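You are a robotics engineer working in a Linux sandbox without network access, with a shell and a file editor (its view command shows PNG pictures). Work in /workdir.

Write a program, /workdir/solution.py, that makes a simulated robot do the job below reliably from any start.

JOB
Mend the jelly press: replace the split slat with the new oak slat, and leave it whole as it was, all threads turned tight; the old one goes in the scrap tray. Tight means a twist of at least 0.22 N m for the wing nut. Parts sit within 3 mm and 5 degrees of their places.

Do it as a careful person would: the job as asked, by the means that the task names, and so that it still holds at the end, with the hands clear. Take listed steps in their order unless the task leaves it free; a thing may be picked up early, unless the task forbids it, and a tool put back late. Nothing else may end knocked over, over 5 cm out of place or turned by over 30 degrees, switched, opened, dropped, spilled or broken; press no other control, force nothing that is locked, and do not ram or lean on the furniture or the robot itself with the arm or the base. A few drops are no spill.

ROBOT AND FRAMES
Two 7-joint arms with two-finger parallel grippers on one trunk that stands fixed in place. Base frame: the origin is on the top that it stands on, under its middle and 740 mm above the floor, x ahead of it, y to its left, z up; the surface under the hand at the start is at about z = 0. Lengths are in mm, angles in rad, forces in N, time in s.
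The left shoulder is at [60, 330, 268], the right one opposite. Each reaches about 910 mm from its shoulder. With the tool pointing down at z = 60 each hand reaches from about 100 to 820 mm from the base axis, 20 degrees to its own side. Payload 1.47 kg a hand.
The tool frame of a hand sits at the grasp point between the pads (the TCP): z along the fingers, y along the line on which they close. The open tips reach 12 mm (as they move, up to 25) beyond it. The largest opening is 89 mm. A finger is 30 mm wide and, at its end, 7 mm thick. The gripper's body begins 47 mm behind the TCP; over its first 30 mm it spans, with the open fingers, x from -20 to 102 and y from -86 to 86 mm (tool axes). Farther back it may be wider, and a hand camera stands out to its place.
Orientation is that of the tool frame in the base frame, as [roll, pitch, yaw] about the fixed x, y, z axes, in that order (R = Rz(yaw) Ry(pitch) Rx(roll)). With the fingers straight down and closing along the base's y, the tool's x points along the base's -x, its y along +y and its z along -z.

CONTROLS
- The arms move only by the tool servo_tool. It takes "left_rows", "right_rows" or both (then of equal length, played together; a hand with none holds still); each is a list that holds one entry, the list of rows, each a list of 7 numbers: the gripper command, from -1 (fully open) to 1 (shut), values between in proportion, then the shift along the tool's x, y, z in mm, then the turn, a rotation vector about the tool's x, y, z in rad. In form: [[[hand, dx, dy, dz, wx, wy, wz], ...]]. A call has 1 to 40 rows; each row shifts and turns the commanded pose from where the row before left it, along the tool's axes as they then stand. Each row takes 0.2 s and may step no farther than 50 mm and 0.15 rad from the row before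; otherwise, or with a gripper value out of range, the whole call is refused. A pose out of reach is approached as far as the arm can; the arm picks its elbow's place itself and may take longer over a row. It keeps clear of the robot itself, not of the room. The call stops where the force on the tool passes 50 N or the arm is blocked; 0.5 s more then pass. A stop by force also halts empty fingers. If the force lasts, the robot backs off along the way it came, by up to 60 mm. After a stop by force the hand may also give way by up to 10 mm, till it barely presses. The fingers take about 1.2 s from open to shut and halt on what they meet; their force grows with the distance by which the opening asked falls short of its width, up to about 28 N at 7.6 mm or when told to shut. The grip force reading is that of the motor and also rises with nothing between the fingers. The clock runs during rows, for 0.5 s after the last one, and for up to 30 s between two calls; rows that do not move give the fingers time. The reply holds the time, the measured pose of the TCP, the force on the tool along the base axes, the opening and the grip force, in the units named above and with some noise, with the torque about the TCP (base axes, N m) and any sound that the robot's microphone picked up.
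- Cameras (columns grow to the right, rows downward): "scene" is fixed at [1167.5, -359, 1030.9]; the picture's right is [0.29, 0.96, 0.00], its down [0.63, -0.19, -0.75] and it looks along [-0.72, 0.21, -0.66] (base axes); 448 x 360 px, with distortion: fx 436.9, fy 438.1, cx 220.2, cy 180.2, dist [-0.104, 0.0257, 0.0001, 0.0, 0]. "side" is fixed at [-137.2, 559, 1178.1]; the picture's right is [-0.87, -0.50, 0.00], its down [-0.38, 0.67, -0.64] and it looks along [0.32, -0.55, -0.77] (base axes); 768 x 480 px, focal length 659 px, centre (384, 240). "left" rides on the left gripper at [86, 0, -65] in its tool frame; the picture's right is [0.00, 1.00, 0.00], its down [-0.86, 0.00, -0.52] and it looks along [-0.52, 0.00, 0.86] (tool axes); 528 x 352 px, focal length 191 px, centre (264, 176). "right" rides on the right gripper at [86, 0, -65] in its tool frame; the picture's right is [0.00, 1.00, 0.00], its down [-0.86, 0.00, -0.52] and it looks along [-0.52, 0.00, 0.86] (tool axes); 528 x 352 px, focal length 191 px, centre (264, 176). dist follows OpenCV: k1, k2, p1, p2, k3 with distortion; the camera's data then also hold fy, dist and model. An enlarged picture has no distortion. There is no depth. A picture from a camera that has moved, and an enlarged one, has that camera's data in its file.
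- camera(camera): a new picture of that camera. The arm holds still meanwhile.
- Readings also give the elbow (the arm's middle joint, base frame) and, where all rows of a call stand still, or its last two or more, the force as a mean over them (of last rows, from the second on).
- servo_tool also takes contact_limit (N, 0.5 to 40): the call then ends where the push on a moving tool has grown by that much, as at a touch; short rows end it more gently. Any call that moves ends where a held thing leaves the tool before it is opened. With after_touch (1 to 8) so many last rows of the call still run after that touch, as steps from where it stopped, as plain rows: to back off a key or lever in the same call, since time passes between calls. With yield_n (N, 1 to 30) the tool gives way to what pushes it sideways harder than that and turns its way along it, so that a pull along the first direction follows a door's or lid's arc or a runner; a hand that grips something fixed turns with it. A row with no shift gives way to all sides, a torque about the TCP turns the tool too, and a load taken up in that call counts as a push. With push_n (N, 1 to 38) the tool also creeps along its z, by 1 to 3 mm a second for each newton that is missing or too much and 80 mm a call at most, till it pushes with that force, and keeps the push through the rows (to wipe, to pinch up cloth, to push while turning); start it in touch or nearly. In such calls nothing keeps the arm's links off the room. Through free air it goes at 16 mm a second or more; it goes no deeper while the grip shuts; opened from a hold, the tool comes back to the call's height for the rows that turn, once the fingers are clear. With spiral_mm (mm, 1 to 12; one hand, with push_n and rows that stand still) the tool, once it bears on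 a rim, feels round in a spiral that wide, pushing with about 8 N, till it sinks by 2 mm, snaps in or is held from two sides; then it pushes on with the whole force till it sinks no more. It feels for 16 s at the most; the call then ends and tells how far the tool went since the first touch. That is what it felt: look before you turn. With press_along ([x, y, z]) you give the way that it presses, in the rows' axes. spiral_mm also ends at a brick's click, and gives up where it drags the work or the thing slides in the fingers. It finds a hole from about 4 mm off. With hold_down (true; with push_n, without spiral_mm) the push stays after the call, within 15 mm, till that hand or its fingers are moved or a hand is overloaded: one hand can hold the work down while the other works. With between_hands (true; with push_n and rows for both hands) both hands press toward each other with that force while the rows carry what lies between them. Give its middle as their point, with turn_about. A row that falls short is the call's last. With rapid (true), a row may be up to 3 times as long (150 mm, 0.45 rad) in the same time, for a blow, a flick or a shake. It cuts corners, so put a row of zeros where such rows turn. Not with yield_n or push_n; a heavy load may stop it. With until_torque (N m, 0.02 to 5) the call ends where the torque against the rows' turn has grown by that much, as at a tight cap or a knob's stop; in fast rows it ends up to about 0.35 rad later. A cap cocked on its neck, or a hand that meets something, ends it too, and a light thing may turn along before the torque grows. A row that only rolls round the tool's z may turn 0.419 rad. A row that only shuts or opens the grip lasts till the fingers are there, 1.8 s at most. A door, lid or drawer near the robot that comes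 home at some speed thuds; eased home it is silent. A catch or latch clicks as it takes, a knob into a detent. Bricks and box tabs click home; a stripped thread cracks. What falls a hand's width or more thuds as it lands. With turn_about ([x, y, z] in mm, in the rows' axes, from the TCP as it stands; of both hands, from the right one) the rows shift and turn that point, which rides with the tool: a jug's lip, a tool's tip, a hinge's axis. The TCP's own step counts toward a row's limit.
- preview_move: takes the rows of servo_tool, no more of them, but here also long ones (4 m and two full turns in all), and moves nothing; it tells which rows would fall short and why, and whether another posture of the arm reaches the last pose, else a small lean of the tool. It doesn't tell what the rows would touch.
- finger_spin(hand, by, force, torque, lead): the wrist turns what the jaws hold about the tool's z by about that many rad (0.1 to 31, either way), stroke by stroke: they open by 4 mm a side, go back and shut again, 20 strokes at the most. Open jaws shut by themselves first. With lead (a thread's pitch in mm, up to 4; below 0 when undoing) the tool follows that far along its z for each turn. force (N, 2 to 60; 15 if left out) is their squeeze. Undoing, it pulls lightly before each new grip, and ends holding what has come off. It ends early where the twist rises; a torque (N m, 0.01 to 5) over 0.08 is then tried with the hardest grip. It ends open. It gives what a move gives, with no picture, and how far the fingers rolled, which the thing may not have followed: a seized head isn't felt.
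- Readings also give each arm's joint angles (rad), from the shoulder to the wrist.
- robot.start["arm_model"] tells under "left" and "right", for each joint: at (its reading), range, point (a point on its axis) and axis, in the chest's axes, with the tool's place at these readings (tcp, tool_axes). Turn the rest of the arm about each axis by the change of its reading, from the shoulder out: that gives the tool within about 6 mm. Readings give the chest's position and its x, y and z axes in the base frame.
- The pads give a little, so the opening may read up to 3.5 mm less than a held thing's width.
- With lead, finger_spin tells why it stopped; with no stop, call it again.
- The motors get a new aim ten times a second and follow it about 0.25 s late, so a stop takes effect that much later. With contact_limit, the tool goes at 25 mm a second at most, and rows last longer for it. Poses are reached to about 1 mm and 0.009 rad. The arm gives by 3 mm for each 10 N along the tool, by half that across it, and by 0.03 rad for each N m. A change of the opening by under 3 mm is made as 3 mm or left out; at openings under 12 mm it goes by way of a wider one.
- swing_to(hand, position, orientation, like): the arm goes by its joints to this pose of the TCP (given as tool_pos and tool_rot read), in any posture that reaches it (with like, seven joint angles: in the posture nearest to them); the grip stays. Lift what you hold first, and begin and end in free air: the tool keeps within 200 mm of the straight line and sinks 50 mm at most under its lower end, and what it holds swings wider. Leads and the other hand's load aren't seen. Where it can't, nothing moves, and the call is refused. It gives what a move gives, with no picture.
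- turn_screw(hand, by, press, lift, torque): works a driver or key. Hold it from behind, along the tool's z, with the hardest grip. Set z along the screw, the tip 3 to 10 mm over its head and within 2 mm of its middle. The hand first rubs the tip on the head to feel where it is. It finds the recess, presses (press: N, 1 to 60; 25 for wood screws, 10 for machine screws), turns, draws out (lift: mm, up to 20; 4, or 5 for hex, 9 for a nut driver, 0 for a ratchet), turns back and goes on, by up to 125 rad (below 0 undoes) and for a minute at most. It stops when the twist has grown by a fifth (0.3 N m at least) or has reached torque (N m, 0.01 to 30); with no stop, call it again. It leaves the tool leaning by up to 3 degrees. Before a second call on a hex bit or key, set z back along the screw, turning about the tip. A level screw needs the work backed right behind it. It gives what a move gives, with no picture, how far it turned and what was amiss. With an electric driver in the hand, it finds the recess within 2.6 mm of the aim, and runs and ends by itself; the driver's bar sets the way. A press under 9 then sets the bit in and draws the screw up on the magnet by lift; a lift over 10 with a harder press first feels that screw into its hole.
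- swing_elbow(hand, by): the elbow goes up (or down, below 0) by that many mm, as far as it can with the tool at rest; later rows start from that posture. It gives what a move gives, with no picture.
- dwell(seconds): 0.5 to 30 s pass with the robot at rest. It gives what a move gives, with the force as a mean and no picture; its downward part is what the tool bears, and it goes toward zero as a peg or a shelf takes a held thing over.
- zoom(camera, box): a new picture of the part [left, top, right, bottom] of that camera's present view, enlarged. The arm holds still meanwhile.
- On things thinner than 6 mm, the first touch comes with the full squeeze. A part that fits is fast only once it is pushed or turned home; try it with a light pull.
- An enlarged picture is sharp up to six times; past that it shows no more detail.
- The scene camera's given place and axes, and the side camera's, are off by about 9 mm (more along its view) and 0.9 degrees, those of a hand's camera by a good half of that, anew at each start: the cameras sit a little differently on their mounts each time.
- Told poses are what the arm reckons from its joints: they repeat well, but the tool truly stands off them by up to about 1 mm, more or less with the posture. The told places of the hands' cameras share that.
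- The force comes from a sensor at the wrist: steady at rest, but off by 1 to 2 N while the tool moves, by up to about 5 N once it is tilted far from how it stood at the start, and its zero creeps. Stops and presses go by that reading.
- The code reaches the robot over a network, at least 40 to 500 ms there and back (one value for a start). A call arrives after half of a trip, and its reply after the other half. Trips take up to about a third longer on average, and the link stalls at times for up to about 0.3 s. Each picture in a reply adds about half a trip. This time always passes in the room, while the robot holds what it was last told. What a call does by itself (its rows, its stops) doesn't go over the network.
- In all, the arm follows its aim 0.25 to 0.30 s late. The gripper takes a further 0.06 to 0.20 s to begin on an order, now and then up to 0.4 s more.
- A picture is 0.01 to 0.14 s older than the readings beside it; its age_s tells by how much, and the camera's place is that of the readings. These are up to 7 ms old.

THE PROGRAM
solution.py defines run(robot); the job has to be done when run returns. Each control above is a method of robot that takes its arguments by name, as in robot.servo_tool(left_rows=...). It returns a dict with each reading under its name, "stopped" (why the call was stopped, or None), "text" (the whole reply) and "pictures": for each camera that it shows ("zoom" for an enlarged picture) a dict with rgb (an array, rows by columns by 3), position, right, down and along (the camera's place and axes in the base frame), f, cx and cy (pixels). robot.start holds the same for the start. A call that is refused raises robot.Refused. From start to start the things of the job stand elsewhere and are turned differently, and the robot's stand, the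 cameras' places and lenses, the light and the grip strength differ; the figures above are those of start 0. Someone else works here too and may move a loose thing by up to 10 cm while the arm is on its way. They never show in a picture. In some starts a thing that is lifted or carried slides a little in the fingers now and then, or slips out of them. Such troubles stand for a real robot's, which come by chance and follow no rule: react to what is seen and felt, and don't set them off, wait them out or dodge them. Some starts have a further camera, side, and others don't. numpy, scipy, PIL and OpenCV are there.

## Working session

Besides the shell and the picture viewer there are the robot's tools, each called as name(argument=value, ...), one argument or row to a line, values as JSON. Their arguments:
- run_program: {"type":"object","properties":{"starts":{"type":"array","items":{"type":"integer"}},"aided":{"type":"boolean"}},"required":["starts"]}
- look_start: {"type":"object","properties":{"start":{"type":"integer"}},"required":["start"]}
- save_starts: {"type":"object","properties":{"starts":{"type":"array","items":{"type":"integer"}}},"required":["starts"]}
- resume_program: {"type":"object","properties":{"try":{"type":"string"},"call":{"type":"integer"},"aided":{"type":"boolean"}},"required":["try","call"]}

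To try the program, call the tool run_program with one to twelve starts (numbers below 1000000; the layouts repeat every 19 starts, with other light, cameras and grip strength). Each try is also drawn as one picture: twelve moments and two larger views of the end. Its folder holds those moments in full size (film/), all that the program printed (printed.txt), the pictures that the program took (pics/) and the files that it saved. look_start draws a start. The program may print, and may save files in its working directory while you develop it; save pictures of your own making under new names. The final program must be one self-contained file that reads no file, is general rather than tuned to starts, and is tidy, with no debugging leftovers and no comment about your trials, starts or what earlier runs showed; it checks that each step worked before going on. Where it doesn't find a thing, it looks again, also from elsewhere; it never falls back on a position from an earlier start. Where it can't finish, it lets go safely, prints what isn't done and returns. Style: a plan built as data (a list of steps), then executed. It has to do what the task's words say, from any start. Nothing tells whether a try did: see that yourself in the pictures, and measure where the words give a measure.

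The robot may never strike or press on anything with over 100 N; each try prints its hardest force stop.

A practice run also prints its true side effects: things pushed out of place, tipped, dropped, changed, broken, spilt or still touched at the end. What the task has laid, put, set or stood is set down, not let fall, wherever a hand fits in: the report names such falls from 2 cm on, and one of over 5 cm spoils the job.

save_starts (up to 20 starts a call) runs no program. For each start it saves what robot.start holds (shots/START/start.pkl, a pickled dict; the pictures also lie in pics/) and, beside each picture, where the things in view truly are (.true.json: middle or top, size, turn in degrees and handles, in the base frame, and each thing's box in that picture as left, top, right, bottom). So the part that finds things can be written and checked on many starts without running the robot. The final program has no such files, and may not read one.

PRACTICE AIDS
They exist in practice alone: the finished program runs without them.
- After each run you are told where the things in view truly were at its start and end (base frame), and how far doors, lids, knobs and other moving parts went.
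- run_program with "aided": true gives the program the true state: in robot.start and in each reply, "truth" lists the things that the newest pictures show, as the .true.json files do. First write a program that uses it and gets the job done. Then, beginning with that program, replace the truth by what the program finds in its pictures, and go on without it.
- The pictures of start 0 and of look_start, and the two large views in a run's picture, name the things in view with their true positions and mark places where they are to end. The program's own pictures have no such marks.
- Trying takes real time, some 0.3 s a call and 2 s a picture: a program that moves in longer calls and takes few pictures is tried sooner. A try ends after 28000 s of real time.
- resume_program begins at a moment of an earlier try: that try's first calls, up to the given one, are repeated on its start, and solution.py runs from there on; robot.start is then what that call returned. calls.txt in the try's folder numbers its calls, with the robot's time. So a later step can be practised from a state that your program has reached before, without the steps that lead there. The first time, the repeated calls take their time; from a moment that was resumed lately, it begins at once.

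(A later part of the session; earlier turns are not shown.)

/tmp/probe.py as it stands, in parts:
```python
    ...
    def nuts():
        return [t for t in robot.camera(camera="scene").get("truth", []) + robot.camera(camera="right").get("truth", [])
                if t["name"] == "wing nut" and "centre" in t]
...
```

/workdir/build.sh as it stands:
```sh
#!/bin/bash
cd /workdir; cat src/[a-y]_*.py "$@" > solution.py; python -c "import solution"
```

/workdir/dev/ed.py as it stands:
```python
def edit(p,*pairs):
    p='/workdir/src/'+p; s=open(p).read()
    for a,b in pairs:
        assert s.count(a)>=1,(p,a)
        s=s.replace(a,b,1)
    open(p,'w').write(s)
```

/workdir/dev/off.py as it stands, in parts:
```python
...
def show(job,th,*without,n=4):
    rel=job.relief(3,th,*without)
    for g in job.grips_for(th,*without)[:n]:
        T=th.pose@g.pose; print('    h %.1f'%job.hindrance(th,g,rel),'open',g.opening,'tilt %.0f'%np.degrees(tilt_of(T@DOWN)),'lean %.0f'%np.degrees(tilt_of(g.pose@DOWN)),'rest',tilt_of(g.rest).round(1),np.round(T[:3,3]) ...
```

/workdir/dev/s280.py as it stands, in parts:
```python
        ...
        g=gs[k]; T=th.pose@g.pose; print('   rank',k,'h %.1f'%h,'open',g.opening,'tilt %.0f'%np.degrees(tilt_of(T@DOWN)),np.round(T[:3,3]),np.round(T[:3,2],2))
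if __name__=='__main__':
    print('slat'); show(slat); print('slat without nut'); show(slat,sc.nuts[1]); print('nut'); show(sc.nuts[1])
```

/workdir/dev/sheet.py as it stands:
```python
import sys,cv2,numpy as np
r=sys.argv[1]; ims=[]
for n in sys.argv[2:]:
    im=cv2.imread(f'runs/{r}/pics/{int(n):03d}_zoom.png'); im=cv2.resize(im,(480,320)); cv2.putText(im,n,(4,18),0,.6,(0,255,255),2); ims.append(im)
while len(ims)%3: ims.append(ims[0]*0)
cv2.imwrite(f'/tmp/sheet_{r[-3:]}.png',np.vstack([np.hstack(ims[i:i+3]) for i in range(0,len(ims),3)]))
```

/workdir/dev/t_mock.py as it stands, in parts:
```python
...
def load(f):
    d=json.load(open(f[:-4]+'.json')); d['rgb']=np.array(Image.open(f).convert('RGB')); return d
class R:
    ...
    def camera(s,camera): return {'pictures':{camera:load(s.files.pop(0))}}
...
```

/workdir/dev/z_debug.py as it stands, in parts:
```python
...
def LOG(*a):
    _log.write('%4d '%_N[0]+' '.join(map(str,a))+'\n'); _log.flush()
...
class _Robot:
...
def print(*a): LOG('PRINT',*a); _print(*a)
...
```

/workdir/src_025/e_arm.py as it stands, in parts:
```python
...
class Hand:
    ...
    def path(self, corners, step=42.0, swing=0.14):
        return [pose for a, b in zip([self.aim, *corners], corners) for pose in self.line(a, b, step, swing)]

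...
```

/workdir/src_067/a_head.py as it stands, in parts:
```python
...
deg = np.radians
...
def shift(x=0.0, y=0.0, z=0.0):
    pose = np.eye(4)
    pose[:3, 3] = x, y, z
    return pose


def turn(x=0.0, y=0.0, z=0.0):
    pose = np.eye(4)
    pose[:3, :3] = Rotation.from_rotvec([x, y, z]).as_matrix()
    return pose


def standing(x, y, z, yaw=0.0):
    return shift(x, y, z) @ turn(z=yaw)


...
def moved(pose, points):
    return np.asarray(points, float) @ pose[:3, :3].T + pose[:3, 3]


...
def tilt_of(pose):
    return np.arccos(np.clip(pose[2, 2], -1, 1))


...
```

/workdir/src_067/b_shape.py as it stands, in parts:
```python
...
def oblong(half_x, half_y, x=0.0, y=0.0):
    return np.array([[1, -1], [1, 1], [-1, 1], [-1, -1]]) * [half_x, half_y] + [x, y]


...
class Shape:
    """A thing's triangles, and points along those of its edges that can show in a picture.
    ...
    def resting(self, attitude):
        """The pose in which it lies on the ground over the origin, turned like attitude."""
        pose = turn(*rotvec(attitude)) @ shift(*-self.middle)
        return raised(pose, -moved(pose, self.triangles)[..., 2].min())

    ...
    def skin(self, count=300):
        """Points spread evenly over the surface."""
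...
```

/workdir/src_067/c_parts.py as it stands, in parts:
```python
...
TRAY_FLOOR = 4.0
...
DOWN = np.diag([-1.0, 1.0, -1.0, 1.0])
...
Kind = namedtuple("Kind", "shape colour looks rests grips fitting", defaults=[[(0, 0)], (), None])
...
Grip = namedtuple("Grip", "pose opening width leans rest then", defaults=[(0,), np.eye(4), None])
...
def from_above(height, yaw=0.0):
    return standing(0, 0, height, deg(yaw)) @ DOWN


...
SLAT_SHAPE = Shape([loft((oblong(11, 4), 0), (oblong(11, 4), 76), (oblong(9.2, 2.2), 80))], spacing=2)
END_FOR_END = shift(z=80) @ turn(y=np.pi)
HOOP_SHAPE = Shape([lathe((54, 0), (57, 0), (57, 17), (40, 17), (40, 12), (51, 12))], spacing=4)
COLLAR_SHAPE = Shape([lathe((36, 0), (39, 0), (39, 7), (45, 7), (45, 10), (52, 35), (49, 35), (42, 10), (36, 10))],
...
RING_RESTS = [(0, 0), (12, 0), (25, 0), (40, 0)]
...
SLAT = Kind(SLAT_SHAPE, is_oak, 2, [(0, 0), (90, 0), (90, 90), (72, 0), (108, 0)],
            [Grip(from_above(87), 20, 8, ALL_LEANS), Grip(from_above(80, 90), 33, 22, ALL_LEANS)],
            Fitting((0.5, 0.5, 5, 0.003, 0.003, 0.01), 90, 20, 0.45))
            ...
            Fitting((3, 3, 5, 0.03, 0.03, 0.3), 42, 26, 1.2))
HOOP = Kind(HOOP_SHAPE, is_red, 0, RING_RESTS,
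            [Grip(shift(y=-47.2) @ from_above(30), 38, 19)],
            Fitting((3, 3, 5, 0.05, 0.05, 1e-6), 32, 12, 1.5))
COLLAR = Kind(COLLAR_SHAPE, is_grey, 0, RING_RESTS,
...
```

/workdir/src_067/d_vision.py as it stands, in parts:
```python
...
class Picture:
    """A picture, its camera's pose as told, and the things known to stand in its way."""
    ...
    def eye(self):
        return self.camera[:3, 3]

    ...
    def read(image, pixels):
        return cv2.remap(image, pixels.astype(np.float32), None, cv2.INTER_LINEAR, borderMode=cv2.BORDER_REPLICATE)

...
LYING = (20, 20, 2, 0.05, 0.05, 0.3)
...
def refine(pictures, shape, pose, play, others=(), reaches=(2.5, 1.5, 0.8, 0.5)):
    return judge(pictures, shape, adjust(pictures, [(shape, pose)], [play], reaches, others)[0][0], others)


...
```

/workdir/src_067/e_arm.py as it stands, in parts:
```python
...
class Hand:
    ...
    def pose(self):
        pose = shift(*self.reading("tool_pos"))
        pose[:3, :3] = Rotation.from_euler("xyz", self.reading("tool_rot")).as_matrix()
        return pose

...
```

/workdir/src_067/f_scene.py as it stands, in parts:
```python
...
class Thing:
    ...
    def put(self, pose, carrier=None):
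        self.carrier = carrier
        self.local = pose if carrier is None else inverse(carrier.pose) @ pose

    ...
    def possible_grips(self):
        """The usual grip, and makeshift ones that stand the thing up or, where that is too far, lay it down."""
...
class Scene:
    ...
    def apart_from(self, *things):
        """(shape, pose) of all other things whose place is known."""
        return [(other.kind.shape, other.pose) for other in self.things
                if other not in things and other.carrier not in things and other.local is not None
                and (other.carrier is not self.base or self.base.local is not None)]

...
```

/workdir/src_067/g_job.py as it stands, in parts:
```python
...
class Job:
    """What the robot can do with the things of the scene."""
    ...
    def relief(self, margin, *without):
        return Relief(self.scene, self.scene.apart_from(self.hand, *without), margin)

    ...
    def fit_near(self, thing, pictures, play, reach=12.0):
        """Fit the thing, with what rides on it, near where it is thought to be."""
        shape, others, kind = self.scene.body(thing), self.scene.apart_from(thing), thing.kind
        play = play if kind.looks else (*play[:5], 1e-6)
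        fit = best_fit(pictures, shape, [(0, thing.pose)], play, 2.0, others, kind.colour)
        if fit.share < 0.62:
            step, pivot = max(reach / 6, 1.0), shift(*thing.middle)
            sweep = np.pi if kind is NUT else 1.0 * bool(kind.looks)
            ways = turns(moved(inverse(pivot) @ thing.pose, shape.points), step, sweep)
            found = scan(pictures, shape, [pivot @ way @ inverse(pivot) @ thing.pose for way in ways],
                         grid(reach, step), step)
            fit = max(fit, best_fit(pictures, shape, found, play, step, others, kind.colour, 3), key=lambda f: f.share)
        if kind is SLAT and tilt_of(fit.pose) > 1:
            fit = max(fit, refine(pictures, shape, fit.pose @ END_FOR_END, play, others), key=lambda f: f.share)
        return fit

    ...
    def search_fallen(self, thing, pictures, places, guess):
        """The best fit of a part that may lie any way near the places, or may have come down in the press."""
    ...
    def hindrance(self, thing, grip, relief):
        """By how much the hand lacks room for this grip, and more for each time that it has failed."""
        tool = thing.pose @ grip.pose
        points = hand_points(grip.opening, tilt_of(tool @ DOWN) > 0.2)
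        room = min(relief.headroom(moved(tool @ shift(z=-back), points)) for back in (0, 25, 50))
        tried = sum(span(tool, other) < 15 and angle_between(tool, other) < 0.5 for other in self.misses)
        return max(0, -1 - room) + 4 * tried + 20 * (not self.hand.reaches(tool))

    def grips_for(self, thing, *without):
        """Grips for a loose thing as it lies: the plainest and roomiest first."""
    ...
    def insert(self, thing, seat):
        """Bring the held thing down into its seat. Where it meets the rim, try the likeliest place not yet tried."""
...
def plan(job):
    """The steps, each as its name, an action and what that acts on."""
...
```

```bash
cd /workdir && sed -n 95,263p src/d_vision.py
```

```text
        xx, yy, xy = (np.sum(a * b, 2) for a, b in ((dx, dx), (dy, dy), (dx, dy)))
        power, direction = xx + yy, np.arctan2(2 * xy, xx - yy)
        strength = power / (power + (2.5 * self.faint) ** 2)
        disc = cv2.getStructuringElement(cv2.MORPH_ELLIPSE, (2 * slack + 1,) * 2)
        maps = [cv2.dilate(strength * np.maximum(np.cos(direction - k * np.pi / 4), 0) ** 2, disc) for k in range(8)]
        maps = np.float32([cv2.GaussianBlur(layer, (0, 0), 0.4 + 0.4 * slack) for layer in maps])
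        return maps - 0.8 * maps.mean(0)


# Of count edge points that should show, share were seen; of those that run the worst-seen way, weakest were.
Fit = namedtuple("Fit", "pose share weakest count")
# A play tells how far a thing may be off: along x, y, z and about them.
ON_LEVEL = (20, 20, 1e-3, 1e-5, 1e-5, 0.3)
NEARLY_LEVEL = (20, 20, 0.7, 0.003, 0.003, 0.3)
LYING = (20, 20, 2, 0.05, 0.05, 0.3)
IN_SEAT = (1, 1, 1, 0.02, 0.02, 0.3)
FREE = (20, 20, 20, 0.3, 0.3, 0.3)
MOUNT_PLAY = (5, 5, 5, 0.01, 0.01, 0.01)


def edge_equations(picture, shape, pose, index, reach):
    """Edge offsets in mm, their weights, and their slopes by the thing's pose and by the camera's."""
    points, pixels, normals = picture.trace(shape, pose, index)
    scale = picture.scale_at(points.mean(0))
    reach = max(reach * scale, 1.5)
    offset, weight = picture.edges_near(pixels, normals, reach)
    local = moved(inverse(picture.camera), points)
    slope = np.c_[normals, -np.sum(normals * local[:, :2], 1) / local[:, 2]] * picture.focal / local[:, 2:] / scale
    in_space = slope @ picture.camera[:3, :3].T
    by_pose = np.c_[in_space, np.cross(points - pose[:3, 3], in_space)]
    by_camera = -np.c_[slope, np.cross(local, slope)]
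    noise = max(0.2, 0.5 / scale) * np.sqrt(max(1, len(index) / 100))
    return offset / scale, weight / (1 + (3 * offset / reach) ** 2) / noise ** 2, by_pose, by_camera


def adjust(pictures, things, plays, reaches, others=(), calibrate=False):
    """Move the (shape, pose) things, each within its play, till their edges lie on the pictures' edges.

    With calibrate the camera's mount is adjusted as well. Returns the poses and the mount.
    """
    poses = [pose for _, pose in things]
    mount = inverse(pictures[0].told) @ pictures[0].camera
    stiffness = 1 / np.concatenate([*plays, MOUNT_PLAY if calibrate else [1e-9] * 6]) ** 2
    total = np.zeros(len(stiffness))
    for stage, reach in enumerate(reaches):
        if stage % 2 == 0:
            placed = [(shape, pose) for (shape, _), pose in zip(things, poses)]
            seen = [(picture, k, picture.outline(*placed[k], [*placed[:k], *placed[k + 1:], *others]))
                    for picture in pictures for k in range(len(things))]
        for _ in range(3):
            normal, gradient = np.diag(stiffness), -stiffness * total
            for picture, k, index in seen:
                if len(index):
                    offset, weight, *slopes = edge_equations(picture, things[k][0], poses[k], index, reach)
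                    slopes, columns = np.hstack(slopes), np.r_[6 * k:6 * k + 6, -6:0]
                    normal[np.ix_(columns, columns)] += (slopes.T * weight) @ slopes
                    gradient[columns] += slopes.T @ (weight * offset)
            step = np.linalg.solve(normal, gradient)
            total += step
            for k, change in enumerate(step[:-6].reshape(-1, 6)):
                origin = poses[k][:3, 3]
                poses[k] = shift(*(origin + change[:3])) @ turn(*change[3:]) @ shift(*-origin) @ poses[k]
            if calibrate:
                mount = mount @ shift(*step[-6:-3]) @ turn(*step[-3:])
                for picture in pictures:
                    picture.camera = picture.told @ mount
    return poses, mount


def reconcile(pictures, fits, points, guess):
    """One upright pose near the guess, and the camera's mount, that explain the pose fitted to each picture."""
    def unpack(values):
        return guess @ standing(*values[:2], 0, values[2]), shift(*values[3:6]) @ turn(*values[6:])

    def misses(values):
        pose, mount = unpack(values)
        apart = [moved(inverse(picture.told @ mount) @ pose, points) - moved(inverse(picture.camera) @ fit, points)
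                 for picture, fit in zip(pictures, fits)]
        return np.r_[np.ravel(apart), values[3:] / MOUNT_PLAY]

    return unpack(least_squares(misses, np.zeros(9), loss="soft_l1", x_scale="jac").x)


def rarity(normals):
    """A matrix that weighs edges by how few others run their way."""
    return np.linalg.inv(normals.T @ normals + np.eye(2))


def judge(pictures, shape, pose, others=()):
    """How well the shape's visible edge points lie on edges in the pictures."""
    hits = weakest = count = 0
    for picture in pictures:
        index = picture.outline(shape, pose, others)
        if len(index):
            points, pixels, normals = picture.trace(shape, pose, index)
            reach = max(0.4 * picture.scale_at(points.mean(0)), 1.0)
            seen = normals[picture.edges_near(pixels, normals, reach)[1] > 0]
            hits += len(seen)
            weakest += len(index) * np.linalg.eigvals(rarity(normals) @ seen.T @ seen).real.min()
            count += len(index)
    return Fit(pose, hits / (count + 10), weakest / (count + 10), count)


def refine(pictures, shape, pose, play, others=(), reaches=(2.5, 1.5, 0.8, 0.5)):
    return judge(pictures, shape, adjust(pictures, [(shape, pose)], [play], reaches, others)[0][0], others)


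def colour_share(pictures, shape, pose, colour, others=(), offsets=np.zeros((1, 3)), count=300):
    """For each of the offsets, the share of the shape's visible surface that would have that colour."""
    matches = np.hstack([picture.sample(picture.mask(colour), picture.surface(shape, pose, others, count), offsets)
                         for picture in pictures])
    return matches.sum(1) / max(matches.shape[1], 1)


def scan(pictures, shape, poses, places, step, colour=None):
    """(score, pose) for each of the poses shifted to the best of the places, judged by edges within half a step."""
    found = []
    for pose in poses:
        offsets = places[colour_share(pictures, shape, pose, colour, (), places, 80) > 0.2] if colour else places
        if not len(offsets):
            continue
        score, count = np.zeros(len(offsets)), 0
        for picture in pictures:
            index = picture.outline(shape, pose, most=250)
            if len(index):
                points, _, normals = picture.trace(shape, pose, index)
                way = np.round(np.arctan2(normals[:, 1], normals[:, 0]) * 8 / np.pi).astype(int) % 8
                edges = picture.edge_map(round(0.4 * step * picture.scale_at(pose[:3, 3])))
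                weights = np.sum(normals @ rarity(normals) * normals, 1) * len(index) / 2
                score += picture.sample(edges, points, offsets, way) @ weights
                count += len(index)
        found.append((score.max() / (count + 20), shift(*offsets[np.argmax(score)]) @ pose))
    return found


def distinct(found, shape, step, most):
    """The best of the (score, pose) finds, without those that nearly repeat a better one."""
    kept, edges = [], cKDTree(shape.points)
    for score, pose in sorted(found, key=lambda find: -find[0]):
        if len(kept) < most and all(edges.query(moved(inverse(other) @ pose, shape.points[::5]))[0].mean() > 0.6 * step
                                    for _, other in kept):
            kept.append((score, pose))
    return kept


def best_fit(pictures, shape, found, play, step, others=(), colour=None, tries=6):
    """Refine the likeliest of the (score, pose) finds and return the best fit. A doubtful one needs the colour."""
    fits = [Fit(np.eye(4), 0.0, 0.0, 0)]
    for _, pose in distinct(found, shape, step, tries):
        fit = refine(pictures, shape, pose, play, others, (step, 0.6 * step, 1.5, 1.0, 0.6, 0.5))
        if colour is None or fit.weakest > 0.6 or colour_share(pictures, shape, fit.pose, colour, others)[0] > 0.3:
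            fits.append(fit)
    return max(fits, key=lambda fit: fit.share + fit.weakest)


def grid(half, step):
    """Level offsets that cover an oblong with these half sides."""
    lines = [np.arange(-np.ceil(side / step - 0.5), np.ceil(side / step - 0.5) + 1) * step
             for side in np.broadcast_to(half, 2)]
    return np.array([(x, y, 0.0) for x in lines[0] for y in lines[1]])


def turns(points, step, sweep):
    """Turns about the vertical over the sweep, so close that none of the points moves much over a step."""
    radius = np.linalg.norm(points[:, :2], axis=1).max()
    count = 2 * int(sweep * radius / (2.6 * step)) + 1
    return [turn(z=sweep * (k - count // 2) / count) for k in range(count)]
```

```bash
cd /workdir && cat > dev/s307.py <<'EOF'
import sys; _argv=sys.argv; sys.argv=sys.argv[:1]
exec(open('dev/t_mock.py').read())
import os
np.set_printoptions(precision=2,suppress=True,linewidth=200)
run=_argv[1]
job=Job(R('runs/'+run))
for _,a,*args in plan(job)[:3]: a(*args)
sc=job.scene
pickle.dump(dict(mount=job.eyes.mount,board=sc.board.pose,base=sc.base.pose,tray=sc.tray.pose,holder=sc.holder.pose),open('/tmp/%s.pkl'%run,'wb'))
print(run,sc.base.pose[:3,3])
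EOF
for r in 307 304 309 300; do python dev/s307.py 067_start$r & done; wait
python dev/sheet.py 067_start307 395 397 399 402 404 406 408 410 412 505 511 513 515 517 519 521 523 525 >/dev/null; python - <<'EOF'
import glob,os
for run in ('067_start307','067_start304','067_start309'):
    r='runs/'+run
    calls=[int(l.split()[0]) for l in open(r+'/calls.txt') if l.split() and l.split()[-1] in ('zoom','camera')]
    files=[f for f in sorted(glob.glob(r+'/pics/*.png'),key=lambda f:int(os.path.basename(f).split('_')[0])) if '/000_' not in f]
    print(run,[(c,os.path.basename(f)[:3]) for c,f in zip(calls,files)][20:100])
EOF
```

```text
067_start304 [295.49  51.99  12.  ]
067_start309 [335.42  99.33  12.  ]
067_start300 [318.4   61.04  12.  ]
067_start307 [277.67  91.25  12.  ]
067_start307 [(229, '265'), (237, '274'), (242, '279'), (250, '287'), (258, '296'), (263, '301'), (271, '310'), (279, '318'), (281, '320'), (286, '326'), (294, '334'), (295, '335'), (306, '347'), (308, '349'), (313, '354'), (322, '364'), (323, '365'), (334, '376'), (339, '382'), (352, '395'), (354, '397'), (356, '399'), (358, '402'), (360, '404'), (362, '406'), (364, '408'), (366, '410'), (368, '412'), (370, '414'), (372, '416'), (374, '419'), (376, '421'), (378, '423'), (380, '425'), (382, '427'), (384, '430'), (386, '432'), (388, '434'), (390, '436'), (392, '438'), (394, '441'), (398, '445'), (405, '452'), (407, '454'), (409, '456'), (411, '458'), (413, '460'), (415, '462'), (417, '465'), (419, '467'), (421, '469'), (423, '471'), (425, '473'), (427, '475'), (432, '480'), (442, '491'), (450, '499'), (456, '505'), (461, '511'), (463, '513'), (465, '515'), (467, '517'), (469, '519'), (471, '521'), (473, '523'), (475, '525'), (477, '528'), (479, '530'), (481, '532'), (483, '534'), (485, '536'), (487,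 '538'), (489, '540'), (491, '542'), (495, '546'), (503, '555'), (505, '557'), (507, '559'), (509, '561'), (511, '563')]
067_start304 [(250, '286'), (259, '296'), (267, '304'), (272, '310'), (279, '317'), (287, '326'), (289, '328'), (294, '333'), (301, '341'), (302, '342'), (312, '352'), (314, '355'), (319, '360'), (328, '369'), (329, '370'), (335, '377'), (345, '387'), (350, '392'), (362, '405'), (364, '407'), (366, '409'), (368, '412'), (370, '414'), (372, '416'), (374, '418'), (376, '420'), (378, '422'), (380, '424'), (382, '426'), (384, '428'), (388, '433'), (396, '441'), (397, '442'), (403, '448'), (408, '453'), (413, '459'), (422, '468'), (423, '469'), (429, '475'), (434, '480'), (439, '486'), (448, '495'), (449, '496'), (459, '506'), (464, '512'), (473, '521'), (474, '522'), (486, '534'), (574, '626'), (579, '631'), (588, '640'), (589, '641'), (601, '653'), (690, '745'), (692, '747')]
067_start309 [(249, '286'), (257, '294'), (265, '303'), (270, '308'), (278, '317'), (286, '325'), (288, '327'), (293, '333'), (300, '340'), (301, '341'), (311, '352'), (313, '354'), (318, '359'), (326, '368'), (327, '369'), (337, '379'), (342, '385'), (345, '388'), (347, '390'), (349, '392'), (351, '395'), (353, '397'), (355, '399'), (357, '401'), (359, '403'), (361, '405'), (363, '407'), (365, '409'), (367, '411'), (371, '416'), (380, '425'), (381, '426'), (391, '436'), (396, '442'), (406, '452'), (407, '453'), (417, '463'), (422, '468'), (431, '478'), (432, '479'), (442, '489'), (447, '494'), (457, '505'), (458, '506'), (470, '518'), (559, '611'), (564, '616'), (574, '626'), (575, '627'), (589, '641'), (675, '730'), (677, '732')]
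```

View /tmp/sheet_307.png

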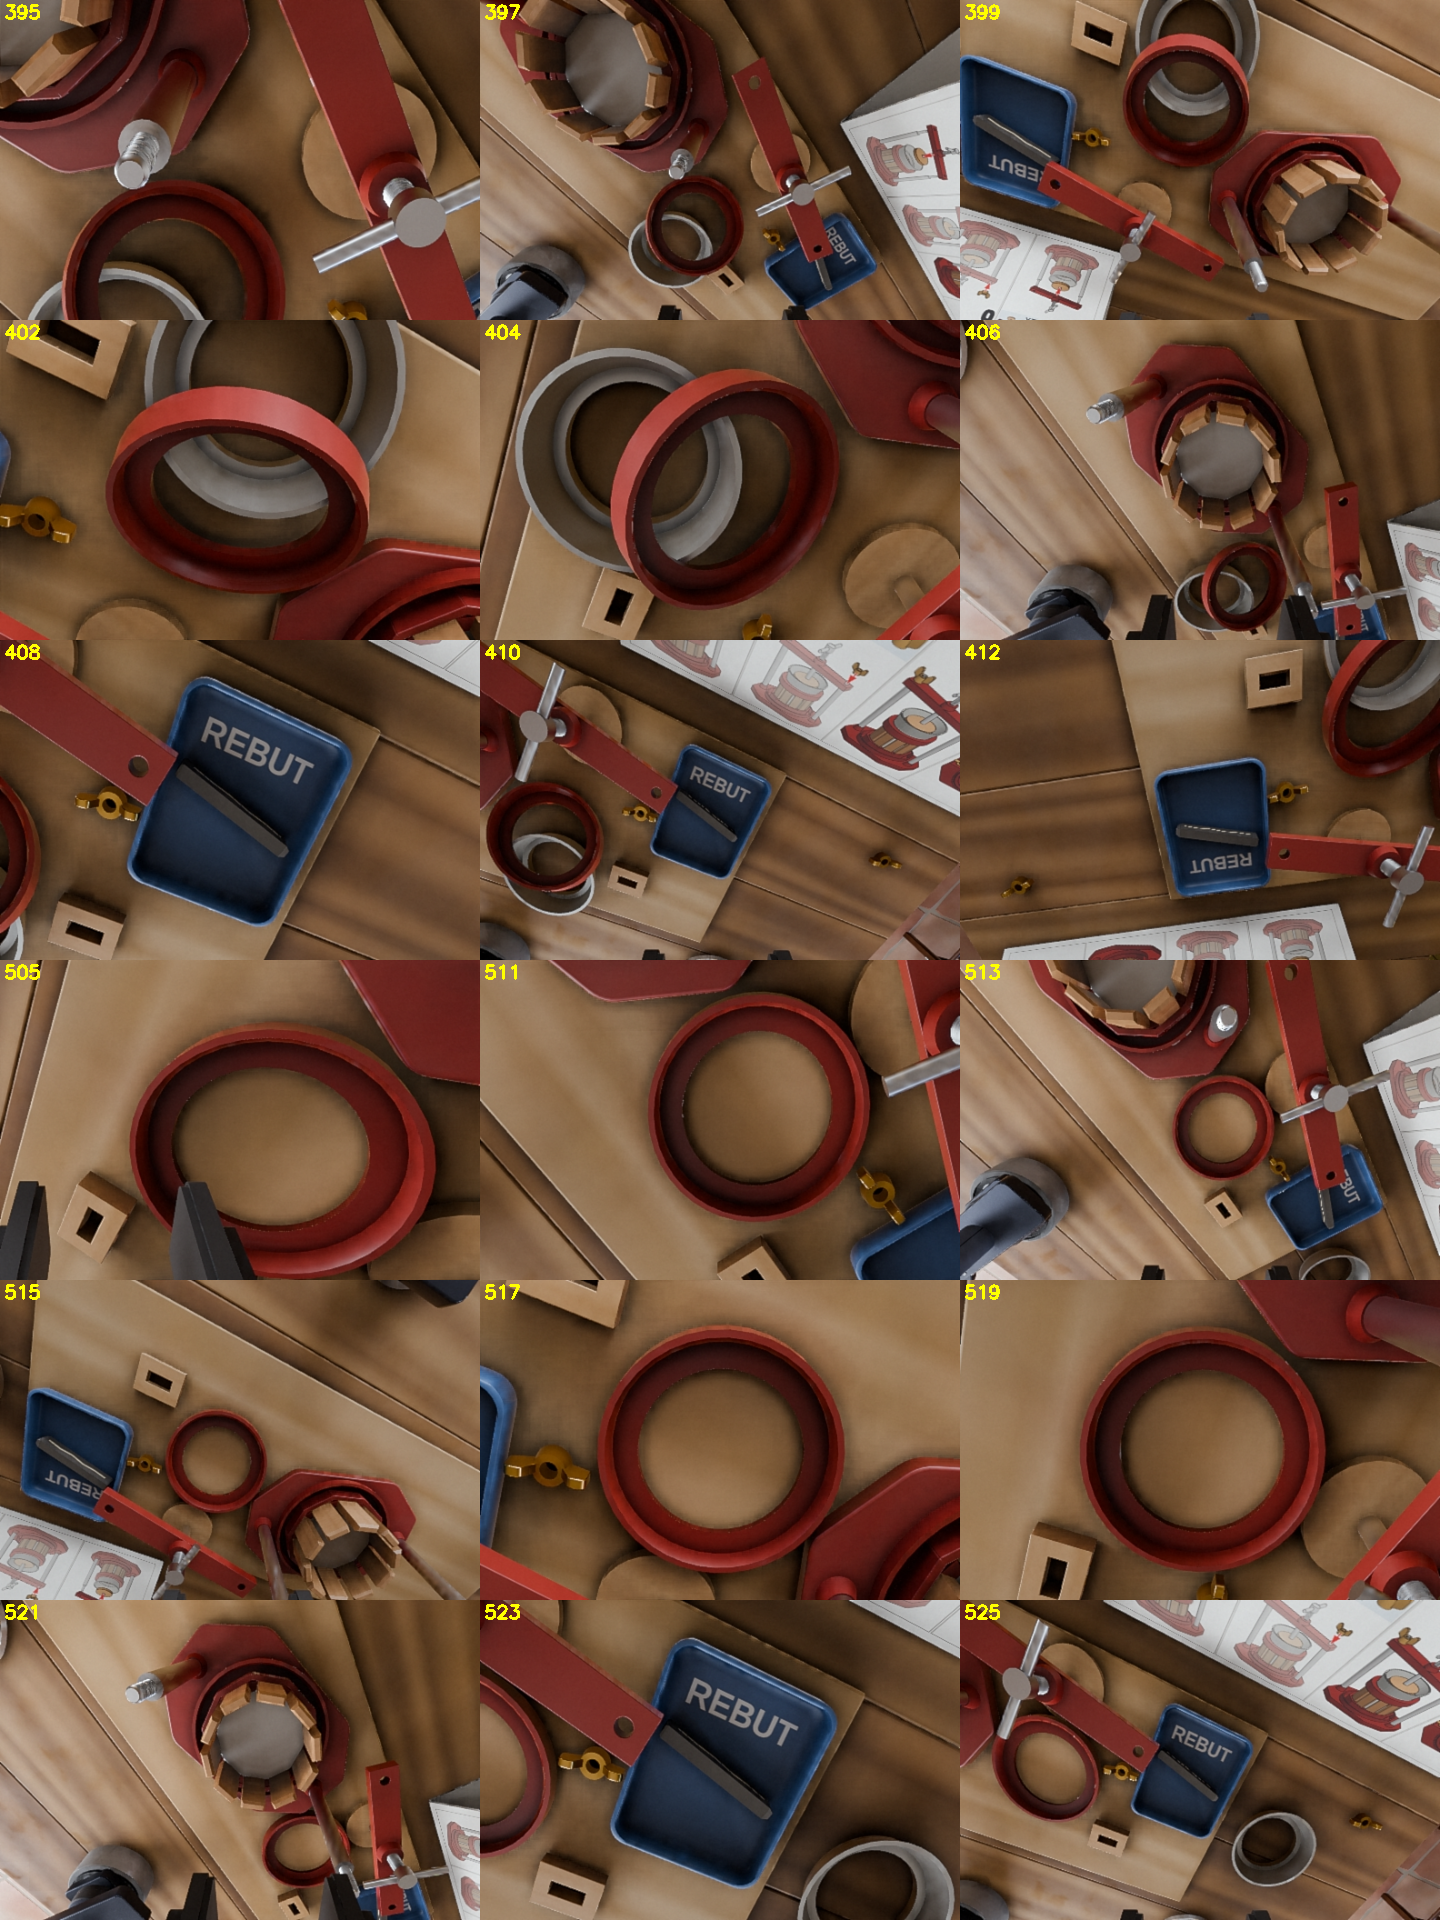

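```bash
cd /workdir && cat > dev/t_flip.py <<'EOF'
import sys; _argv=sys.argv; sys.argv=sys.argv[:1]
exec(open('dev/t_mock.py').read())
np.set_printoptions(precision=1,suppress=True,linewidth=200)
def setup(run):
    d=pickle.load(open('/tmp/%s.pkl'%run,'rb')); job=Job(R('runs/'+run)); sc=job.scene
    job.eyes.mount=d['mount']; sc.board.put(d['board']); sc.base.put(d['base']); sc.tray.put(d['tray']); sc.holder.put(d['holder'])
    for t in (sc.yoke,sc.collar,*sc.nuts): t.carrier=t.local=None
    job.pic=lambda n:Picture(load('runs/%s/pics/%03d_zoom.png'%(run,n)),d['mount'])
    return job
FLIP=shift(z=17)@turn(y=np.pi)
def test(run,nums,place):
    job=setup(run); sc=job.scene; h=sc.hoop; h.put(standing(*place,12,0)); pics=[job.pic(n) for n in nums]
    places=np.c_[np.array(place)+oblong(60,60),np.full(4,12)]
    out=[]
    for rests in ([(0,0),(12,0),(25,0),(40,0)],[(180,0),(168,0),(155,0),(140,0)],[(90,0)]):
        h.kind=HOOP._replace(rests=rests); t=time.time(); f=job.search_fallen(h,pics,places,standing(0,0,0,0))
        g=refine(pics,HOOP_SHAPE,f.pose@FLIP,LYING,sc.apart_from(h))
        out.append('%.2f/%.2f n%d t%.0f %s flip %.2f (%.0fs)'%(f.share,f.weakest,f.count,np.degrees(tilt_of(f.pose)),moved(f.pose,HOOP_SHAPE.middle),g.share,time.time()-t))
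    print(run[-3:],nums,'\n    '+'\n    '.join(out),flush=True)
if __name__=='__main__' and len(_argv)>1: test(*eval(_argv[1]))
EOF
python dev/sheet.py 067_start304 392 405 407 409 412 414 416 418 420 422 424 426 428 433 441 >/dev/null
for a in "'067_start307',(397,399),(290,-60)" "'067_start307',(402,404),(270,-70)" "'067_start307',(513,515),(270,-70)" "'067_start307',(517,519),(270,-70)" "'067_start307',(511,),(270,-70)" "'067_start307',(546,),(270,-70)"; do OMP_NUM_THREADS=1 python dev/t_flip.py "$a" & done; wait; nproc
```

```text
307 (546,) 
    0.52/0.47 n223 t0 [260.3 -73.3  20.9] flip 0.71 (16s)
    0.71/0.65 n348 t180 [260.3 -73.3  20.9] flip 0.51 (30s)
    0.42/0.34 n16 t90 [ 322.7 -116.    79.6] flip 0.42 (5s)
307 (511,) 
    0.60/0.57 n210 t1 [260.1 -73.6   8.8] flip 0.45 (21s)
    0.74/0.68 n356 t180 [260.1 -73.5  21.3] flip 0.51 (34s)
    0.27/0.19 n93 t89 [313.  -28.9  53. ] flip 0.31 (7s)
307 (517, 519) 
    0.51/0.44 n422 t0 [260.1 -73.6  21.2] flip 0.75 (44s)
    0.77/0.72 n710 t180 [260.2 -73.6  21.1] flip 0.50 (54s)
    0.19/0.14 n195 t90 [213.6 -74.6  65.6] flip 0.14 (8s)
307 (402, 404) 
    0.33/0.28 n438 t22 [232.  -67.1  40.7] flip 0.29 (44s)
    0.82/0.79 n676 t150 [235.4 -66.   48.3] flip 0.53 (64s)
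    0.19/0.17 n298 t90 [217.  -66.5  65.4] flip 0.17 (5s)
307 (513, 515) 
    0.49/0.42 n422 t0 [260.3 -73.4  20.6] flip 0.71 (62s)
    0.71/0.66 n708 t180 [260.4 -73.5  21.6] flip 0.49 (57s)
    0.30/0.24 n276 t14 [274.4  78.4 111. ] flip 0.21 (5s)
307 (397, 399) 
    0.52/0.44 n421 t20 [232.6 -66.7  42.2] flip 0.52 (68s)
    0.73/0.67 n698 t149 [235.7 -65.8  48.9] flip 0.54 (59s)
    0.23/0.21 n408 t14 [278.7  73.5 108.3] flip 0.23 (6s)
2
```

View /tmp/sheet_304.png

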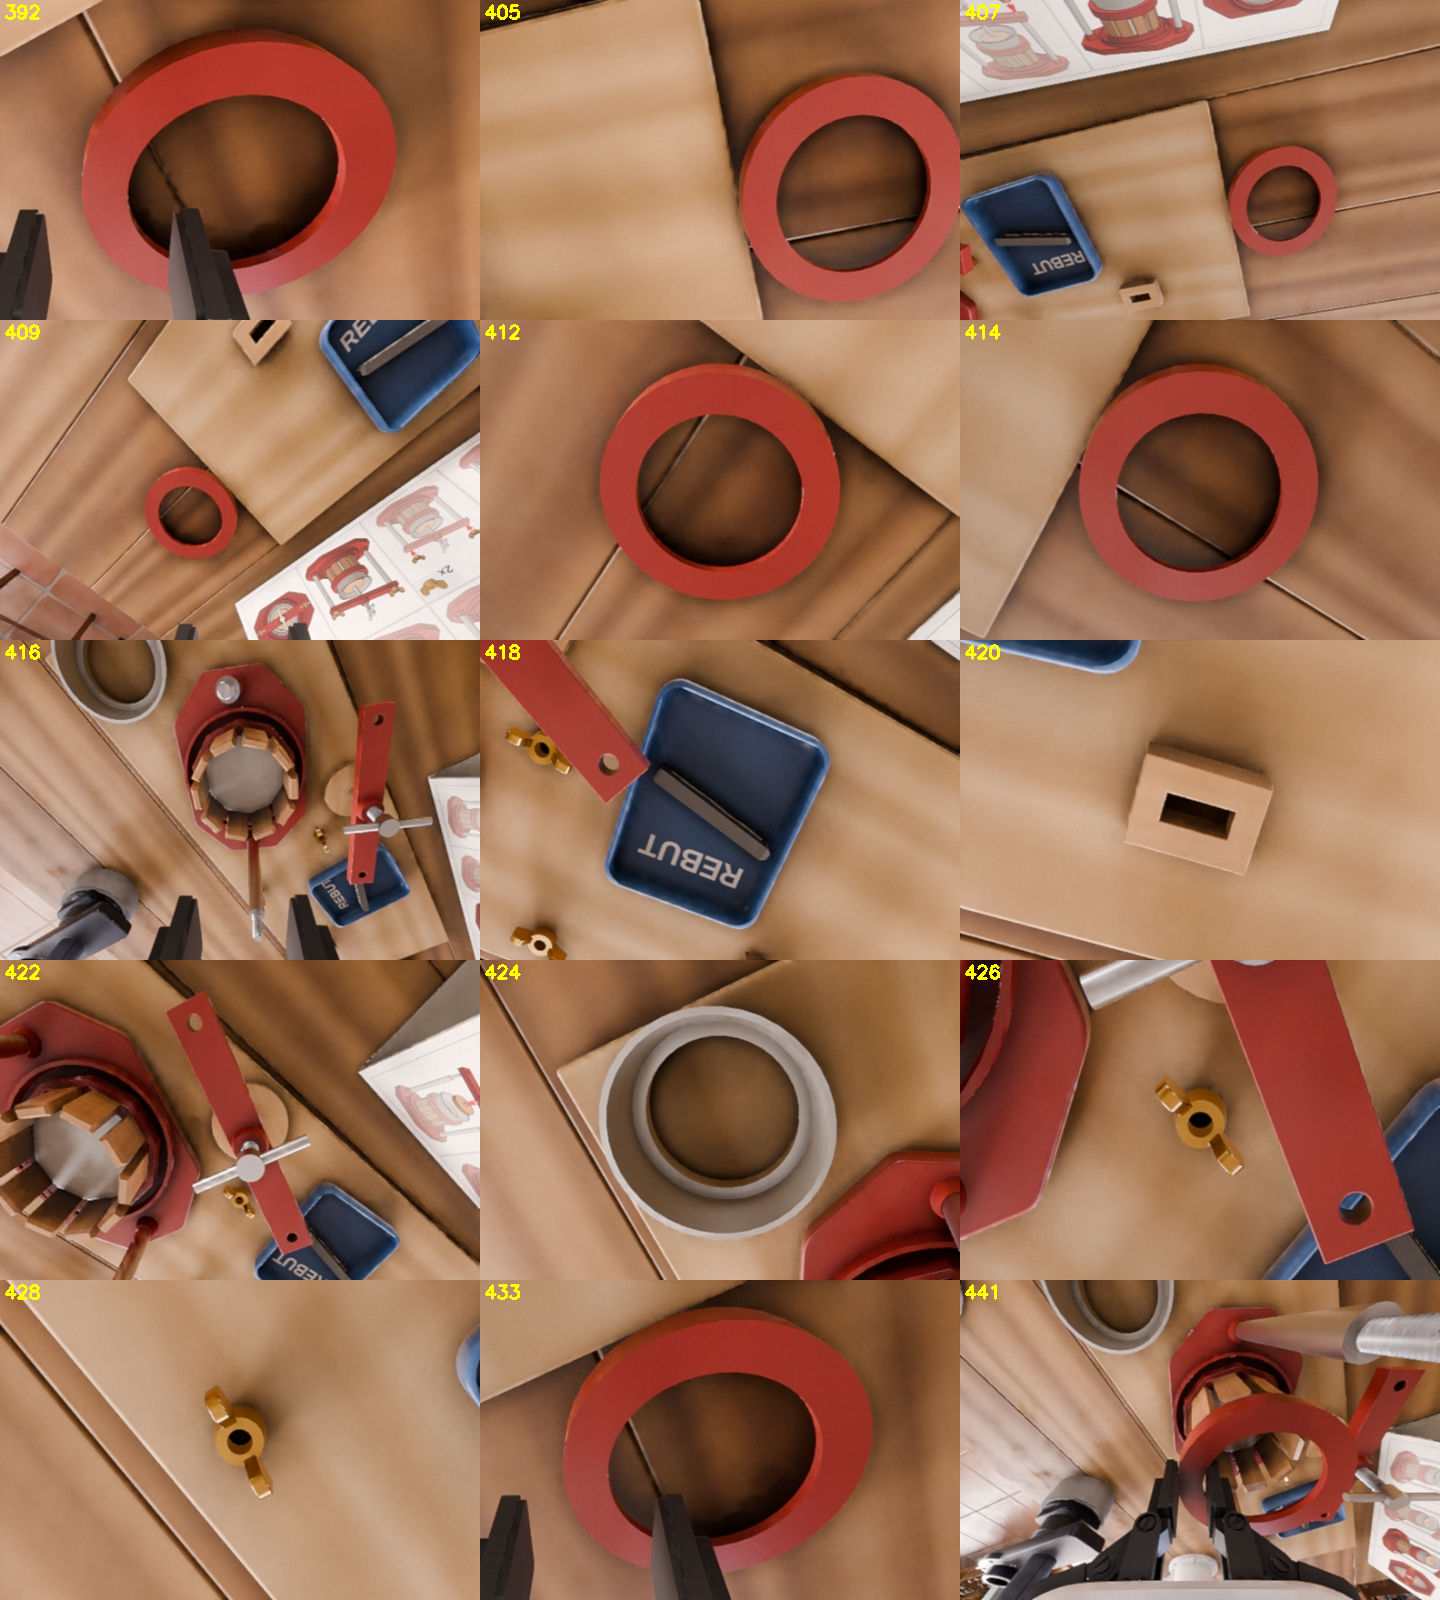

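```bash
cd /workdir && python - <<'EOF'
import sys; sys.path.insert(0,'dev')
from ed import edit
edit('c_parts.py',
("""HOOP = Kind(HOOP_SHAPE, is_red, 0, RING_RESTS,
            [Grip(shift(y=-47.2) @ from_above(30), 38, 19)],
""","""HOOP = Kind(HOOP_SHAPE, is_red, 0, [*RING_RESTS, (90, 0), (145, 0), (162, 0), (180, 0)],
            [Grip(shift(y=-47.2) @ from_above(30), 38, 19), Grip(shift(y=-47.2) @ from_above(34), 34, 19, (45,)),
             Grip(shift(y=-54.2) @ from_above(9.5), 20, 4.8, (135,))],
"""),
("""HOOP_SHAPE = Shape(""","""UPSIDE_DOWN = shift(z=17) @ turn(y=np.pi)
HOOP_SHAPE = Shape("""))
edit('g_job.py',
("""        if kind is SLAT and tilt_of(fit.pose) > 1:
            fit = max(fit, refine(pictures, shape, fit.pose @ END_FOR_END, play, others), key=lambda f: f.share)
""","""        if (kind is SLAT and tilt_of(fit.pose) > 1) or (kind is HOOP and thing.carrier is None):
            flipped = fit.pose @ (END_FOR_END if kind is SLAT else UPSIDE_DOWN)
            fit = max(fit, refine(pictures, shape, flipped, play, others), key=lambda f: f.share)
"""))
EOF
./build.sh && cat > /tmp/t2.py <<'EOF'
import sys; sys.argv=sys.argv[:1]
exec(open('dev/t_flip.py').read())
job=setup('067_start304'); sc=job.scene; h=sc.hoop
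h.put(standing(320,-450,0,0)); pics=[job.pic(412),job.pic(414)]
# rough place from the picture's middle
p=pics[0]; d=p.camera[:3,:3]@np.r_[(p.size/2-np.array([p.centre[0],p.centre[1]]))/p.focal,1] if hasattr(p,'centre') else None
c=p.eye+d*(10-p.eye[2])/d[2]; print(c)
t=time.time(); f=job.search_fallen(h,pics,[c],standing(0,0,0,0)); print(f.share,np.degrees(tilt_of(f.pose)),f.pose[:3,3],time.time()-t)
for n in (405,412,414,433):
    h.put(f.pose); g=job.fit_near(h,[job.pic(n)],h.play); print(n,'%.2f t%.0f'%(g.share,np.degrees(tilt_of(g.pose))),'flip %.2f'%refine([job.pic(n)],HOOP_SHAPE,g.pose@UPSIDE_DOWN,h.play).share)
h.put(shift(260,-73.5,12)@UPSIDE_DOWN)
job=setup('067_start307'); sc=job.scene; h=sc.hoop
for pose in (shift(260,-73.5,12)@UPSIDE_DOWN, shift(260,-373.5,0)@HOOP_SHAPE.resting(turn(x=np.pi/2)), shift(260,-373.5,0)):
    h.put(pose); rel=job.relief(3,h); t=time.time()
    for g in job.grips_for(h)[:3]:
        T=h.pose@g.pose; print('h %.1f'%job.hindrance(h,g,rel),g.opening,'tilt %.0f'%np.degrees(tilt_of(T@DOWN)),'lean %.0f'%np.degrees(tilt_of(g.pose@DOWN)),'rest %.0f'%np.degrees(tilt_of(g.rest)),T[:3,3],T[:3,2],g.then is not None)
    print(time.time()-t)
print(min((moved(g.rest,HOOP_SHAPE.skin(200))[:,2]<3).sum() for g in h.possible_grips()))
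EOF
sed -n 3,22p src/d_vision.py; python /tmp/t2.py
```

```text
class Picture:
    """A picture, its camera's pose as told, and the things known to stand in its way."""

    def __init__(self, data, mount, blockers=()):
        self.rgb = np.asarray(data["rgb"], np.float32)
        self.told = shift(*data["position"])
        self.told[:3, :3] = Rotation.from_matrix(np.c_[data["right"], data["down"], data["along"]]).as_matrix()
        self.camera = self.told @ mount
        self.focal, self.centre = data["f"], np.array([data["cx"], data["cy"]]) - 0.5
        self.size = np.array(self.rgb.shape[1::-1])
        self.blockers = list(blockers)
        smooth = cv2.GaussianBlur(self.rgb, (0, 0), 0.8)
        self.slopes = [cv2.Sobel(smooth, -1, 1 - axis, axis, scale=1 / 8) for axis in (0, 1)]
        self.faint = max(1.2, 2.0 * float(np.median(np.linalg.norm(self.slopes[0], axis=2))))
        self.edge_map, self.mask = functools.cache(self._edge_map), functools.cache(self._mask)

    @property
    def eye(self):
        return self.camera[:3, 3]

[ 328.4 -444.7   10. ]
0.9090909090909091 6.414078208967709 [ 330.6 -447.5    7. ] 11.72546935081482
405 0.89 t6 flip 0.34
412 0.87 t7 flip 0.36
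414 0.88 t6 flip 0.35
433 0.83 t6 flip 0.33
h 0.0 20 tilt 45 lean 135 rest 90 [ 229.7 -119.8   46.8] [-0.5  0.5 -0.7] True
h 0.0 20 tilt 45 lean 135 rest 90 [ 218.7 -110.4   46.8] [-0.4  0.6 -0.7] True
h 0.0 20 tilt 45 lean 135 rest 90 [210.6 -98.5  46.8] [-0.2  0.7 -0.7] True
0.07909655570983887
h 0.0 34 tilt 45 lean 45 rest 0 [ 307.2 -394.3   68.1] [-0.   0.7 -0.7] True
h 0.0 34 tilt 45 lean 45 rest 0 [ 212.8 -394.3   68.1] [ 0.   0.7 -0.7] True
h 0.0 34 tilt 47 lean 45 rest 0 [ 308.5 -394.3   55.5] [-0.2  0.7 -0.7] True
0.05742835998535156
h 0.0 38 tilt 0 lean 0 rest 0 [ 260.  -420.7   30. ] [ 0.  0. -1.] False
h 0.0 38 tilt 0 lean 0 rest 0 [ 272.2 -419.1   30. ] [ 0.  0. -1.] False
h 0.0 38 tilt 0 lean 0 rest 0 [ 283.6 -414.4   30. ] [ 0.  0. -1.] False
0.0875861644744873
5
```

```bash
cd /workdir && sed -n '346,353p' runs/067_start307/calls.txt && python - <<'EOF'
import pickle
d=pickle.load(open('/tmp/067_start307.pkl','rb'))
open('dev/h_307.py','w').write('''
_D={k:np.array(v) for k,v in %r.items()}
_plan2=plan
def plan(job):
    sc=job.scene; job.eyes.mount=_D['mount']
    sc.board.put(_D['board']); sc.base.put(_D['base']); sc.tray.put(_D['tray']); sc.holder.put(_D['holder'])
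    sc.yoke.put(standing(354,-77,12,deg(-102))); sc.collar.put(standing(200,-70,12,0)); sc.hoop.put(standing(310,-30,12,0))
    sc.nuts[0].put(standing(293,-149,12,deg(99))); sc.nuts[1].put(standing(354,-448,0,deg(106)))
    sl=min(sc.slats,key=lambda s:np.linalg.norm(s.pose[:2,3]-(235,78))); sc.slats.remove(sl); sc.things.remove(sl)
    sc.seats[sc.new_slat]=sc.seats[sc.split_slat]=sc.seats.pop(sl); sc.new_slat.put(sl.pose,sc.base)
    sc.split_slat.put(sc.tray.pose@shift(z=TRAY_FLOOR)@SLAT_SHAPE.resting(turn(y=np.pi/2)),sc.tray)
    job.hand.opening=job.hand.width
    return [('review',job.review,sc.hoop),*_plan2(job)[11:12]]
_run2=_run
def run(robot):
    r=_Robot(robot); a=r.dwell(seconds=0.5); r.start=dict(a); r.start['pictures']=r.camera(camera='right')['pictures']
    _run2(r); LOG('=== END')
'''%{k:v.tolist() for k,v in d.items()})
EOF
./build.sh dev/z_debug.py dev/h_307.py
```

```text
346 580.6 s servo_tool
347 580.7 s preview_move
348 584.8 s servo_tool
349 586.2 s servo_tool
350 587.2 s servo_tool
351 588.9 s servo_tool
352 588.9 s zoom
353 590.3 s servo_tool
```

resume_program(
  try="067_start307",
  call=351,
)

```text
start 307: the program ran to its end; ended at 915 s after 144 calls; force stops 0; side effects: none; picture: runs/068_start307/film.png
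truly, at the start (base frame, mm): jelly press base middle [278.0, 91.0, 109.0], turned -72.0 degrees; oak slat middle [207.0, -158.0, 52.0], turned -90.0 degrees; oak slat middle [250.0, 54.0, 68.0], turned -36.0 degrees; oak slat middle [277.0, 45.0, 68.0], turned 0.0 degrees; oak slat middle [304.0, 54.0, 68.0], turned 36.0 degrees; oak slat middle [321.0, 77.0, 68.0], turned 72.0 degrees; oak slat middle [322.0, 105.0, 68.0], turned 108.0 degrees; oak slat middle [305.0, 128.0, 68.0], turned 144.0 degrees; oak slat middle [278.0, 137.0, 68.0], turned 180.0 degrees; oak slat middle [251.0, 129.0, 68.0], turned -144.0 degrees; oak slat middle [234.0, 106.0, 68.0], turned -108.0 degrees; cage hoop middle [278.0, 91.0, 104.0], turned -72.0 degrees; filling collar middle [278.0, 91.0, 123.0], turned -72.0 degrees; press yoke middle [278.0, 91.0, 183.0], turned -72.0 degrees; wing nut middle [251.0, 174.0, 202.0], turned -72.0 degrees; wing nut middle [304.0, 8.0, 202.0], turned -72.0 degrees
truly, at the end (base frame, mm): jelly press base middle [278.0, 92.0, 109.0], turned -72.0 degrees; oak slat middle [234.0, 78.0, 68.0], turned -72.0 degrees; oak slat middle [251.0, 55.0, 68.0], turned -36.0 degrees; oak slat middle [278.0, 46.0, 68.0], turned -1.0 degrees; oak slat middle [305.0, 55.0, 68.0], turned 35.0 degrees; oak slat middle [322.0, 77.0, 68.0], turned 72.0 degrees; oak slat middle [322.0, 106.0, 68.0], turned 108.0 degrees; oak slat middle [305.0, 129.0, 68.0], turned 144.0 degrees; oak slat middle [278.0, 138.0, 68.0], turned 180.0 degrees; oak slat middle [251.0, 129.0, 68.0], turned -144.0 degrees; oak slat middle [234.0, 106.0, 68.0], turned -109.0 degrees; cage hoop middle [278.0, 92.0, 105.0], turned 120.0 degrees; filling collar middle [186.0, -75.0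, 30.0], turned -60.0 degrees; press yoke middle [351.0, -77.0, 70.0], turned -102.0 degrees; wing nut middle [293.0, -149.0, 23.0], turned 99.0 degrees; wing nut middle [354.0, -448.0, 11.0], turned 106.0 degrees
hoop: the hoop did not stay where it was put
```

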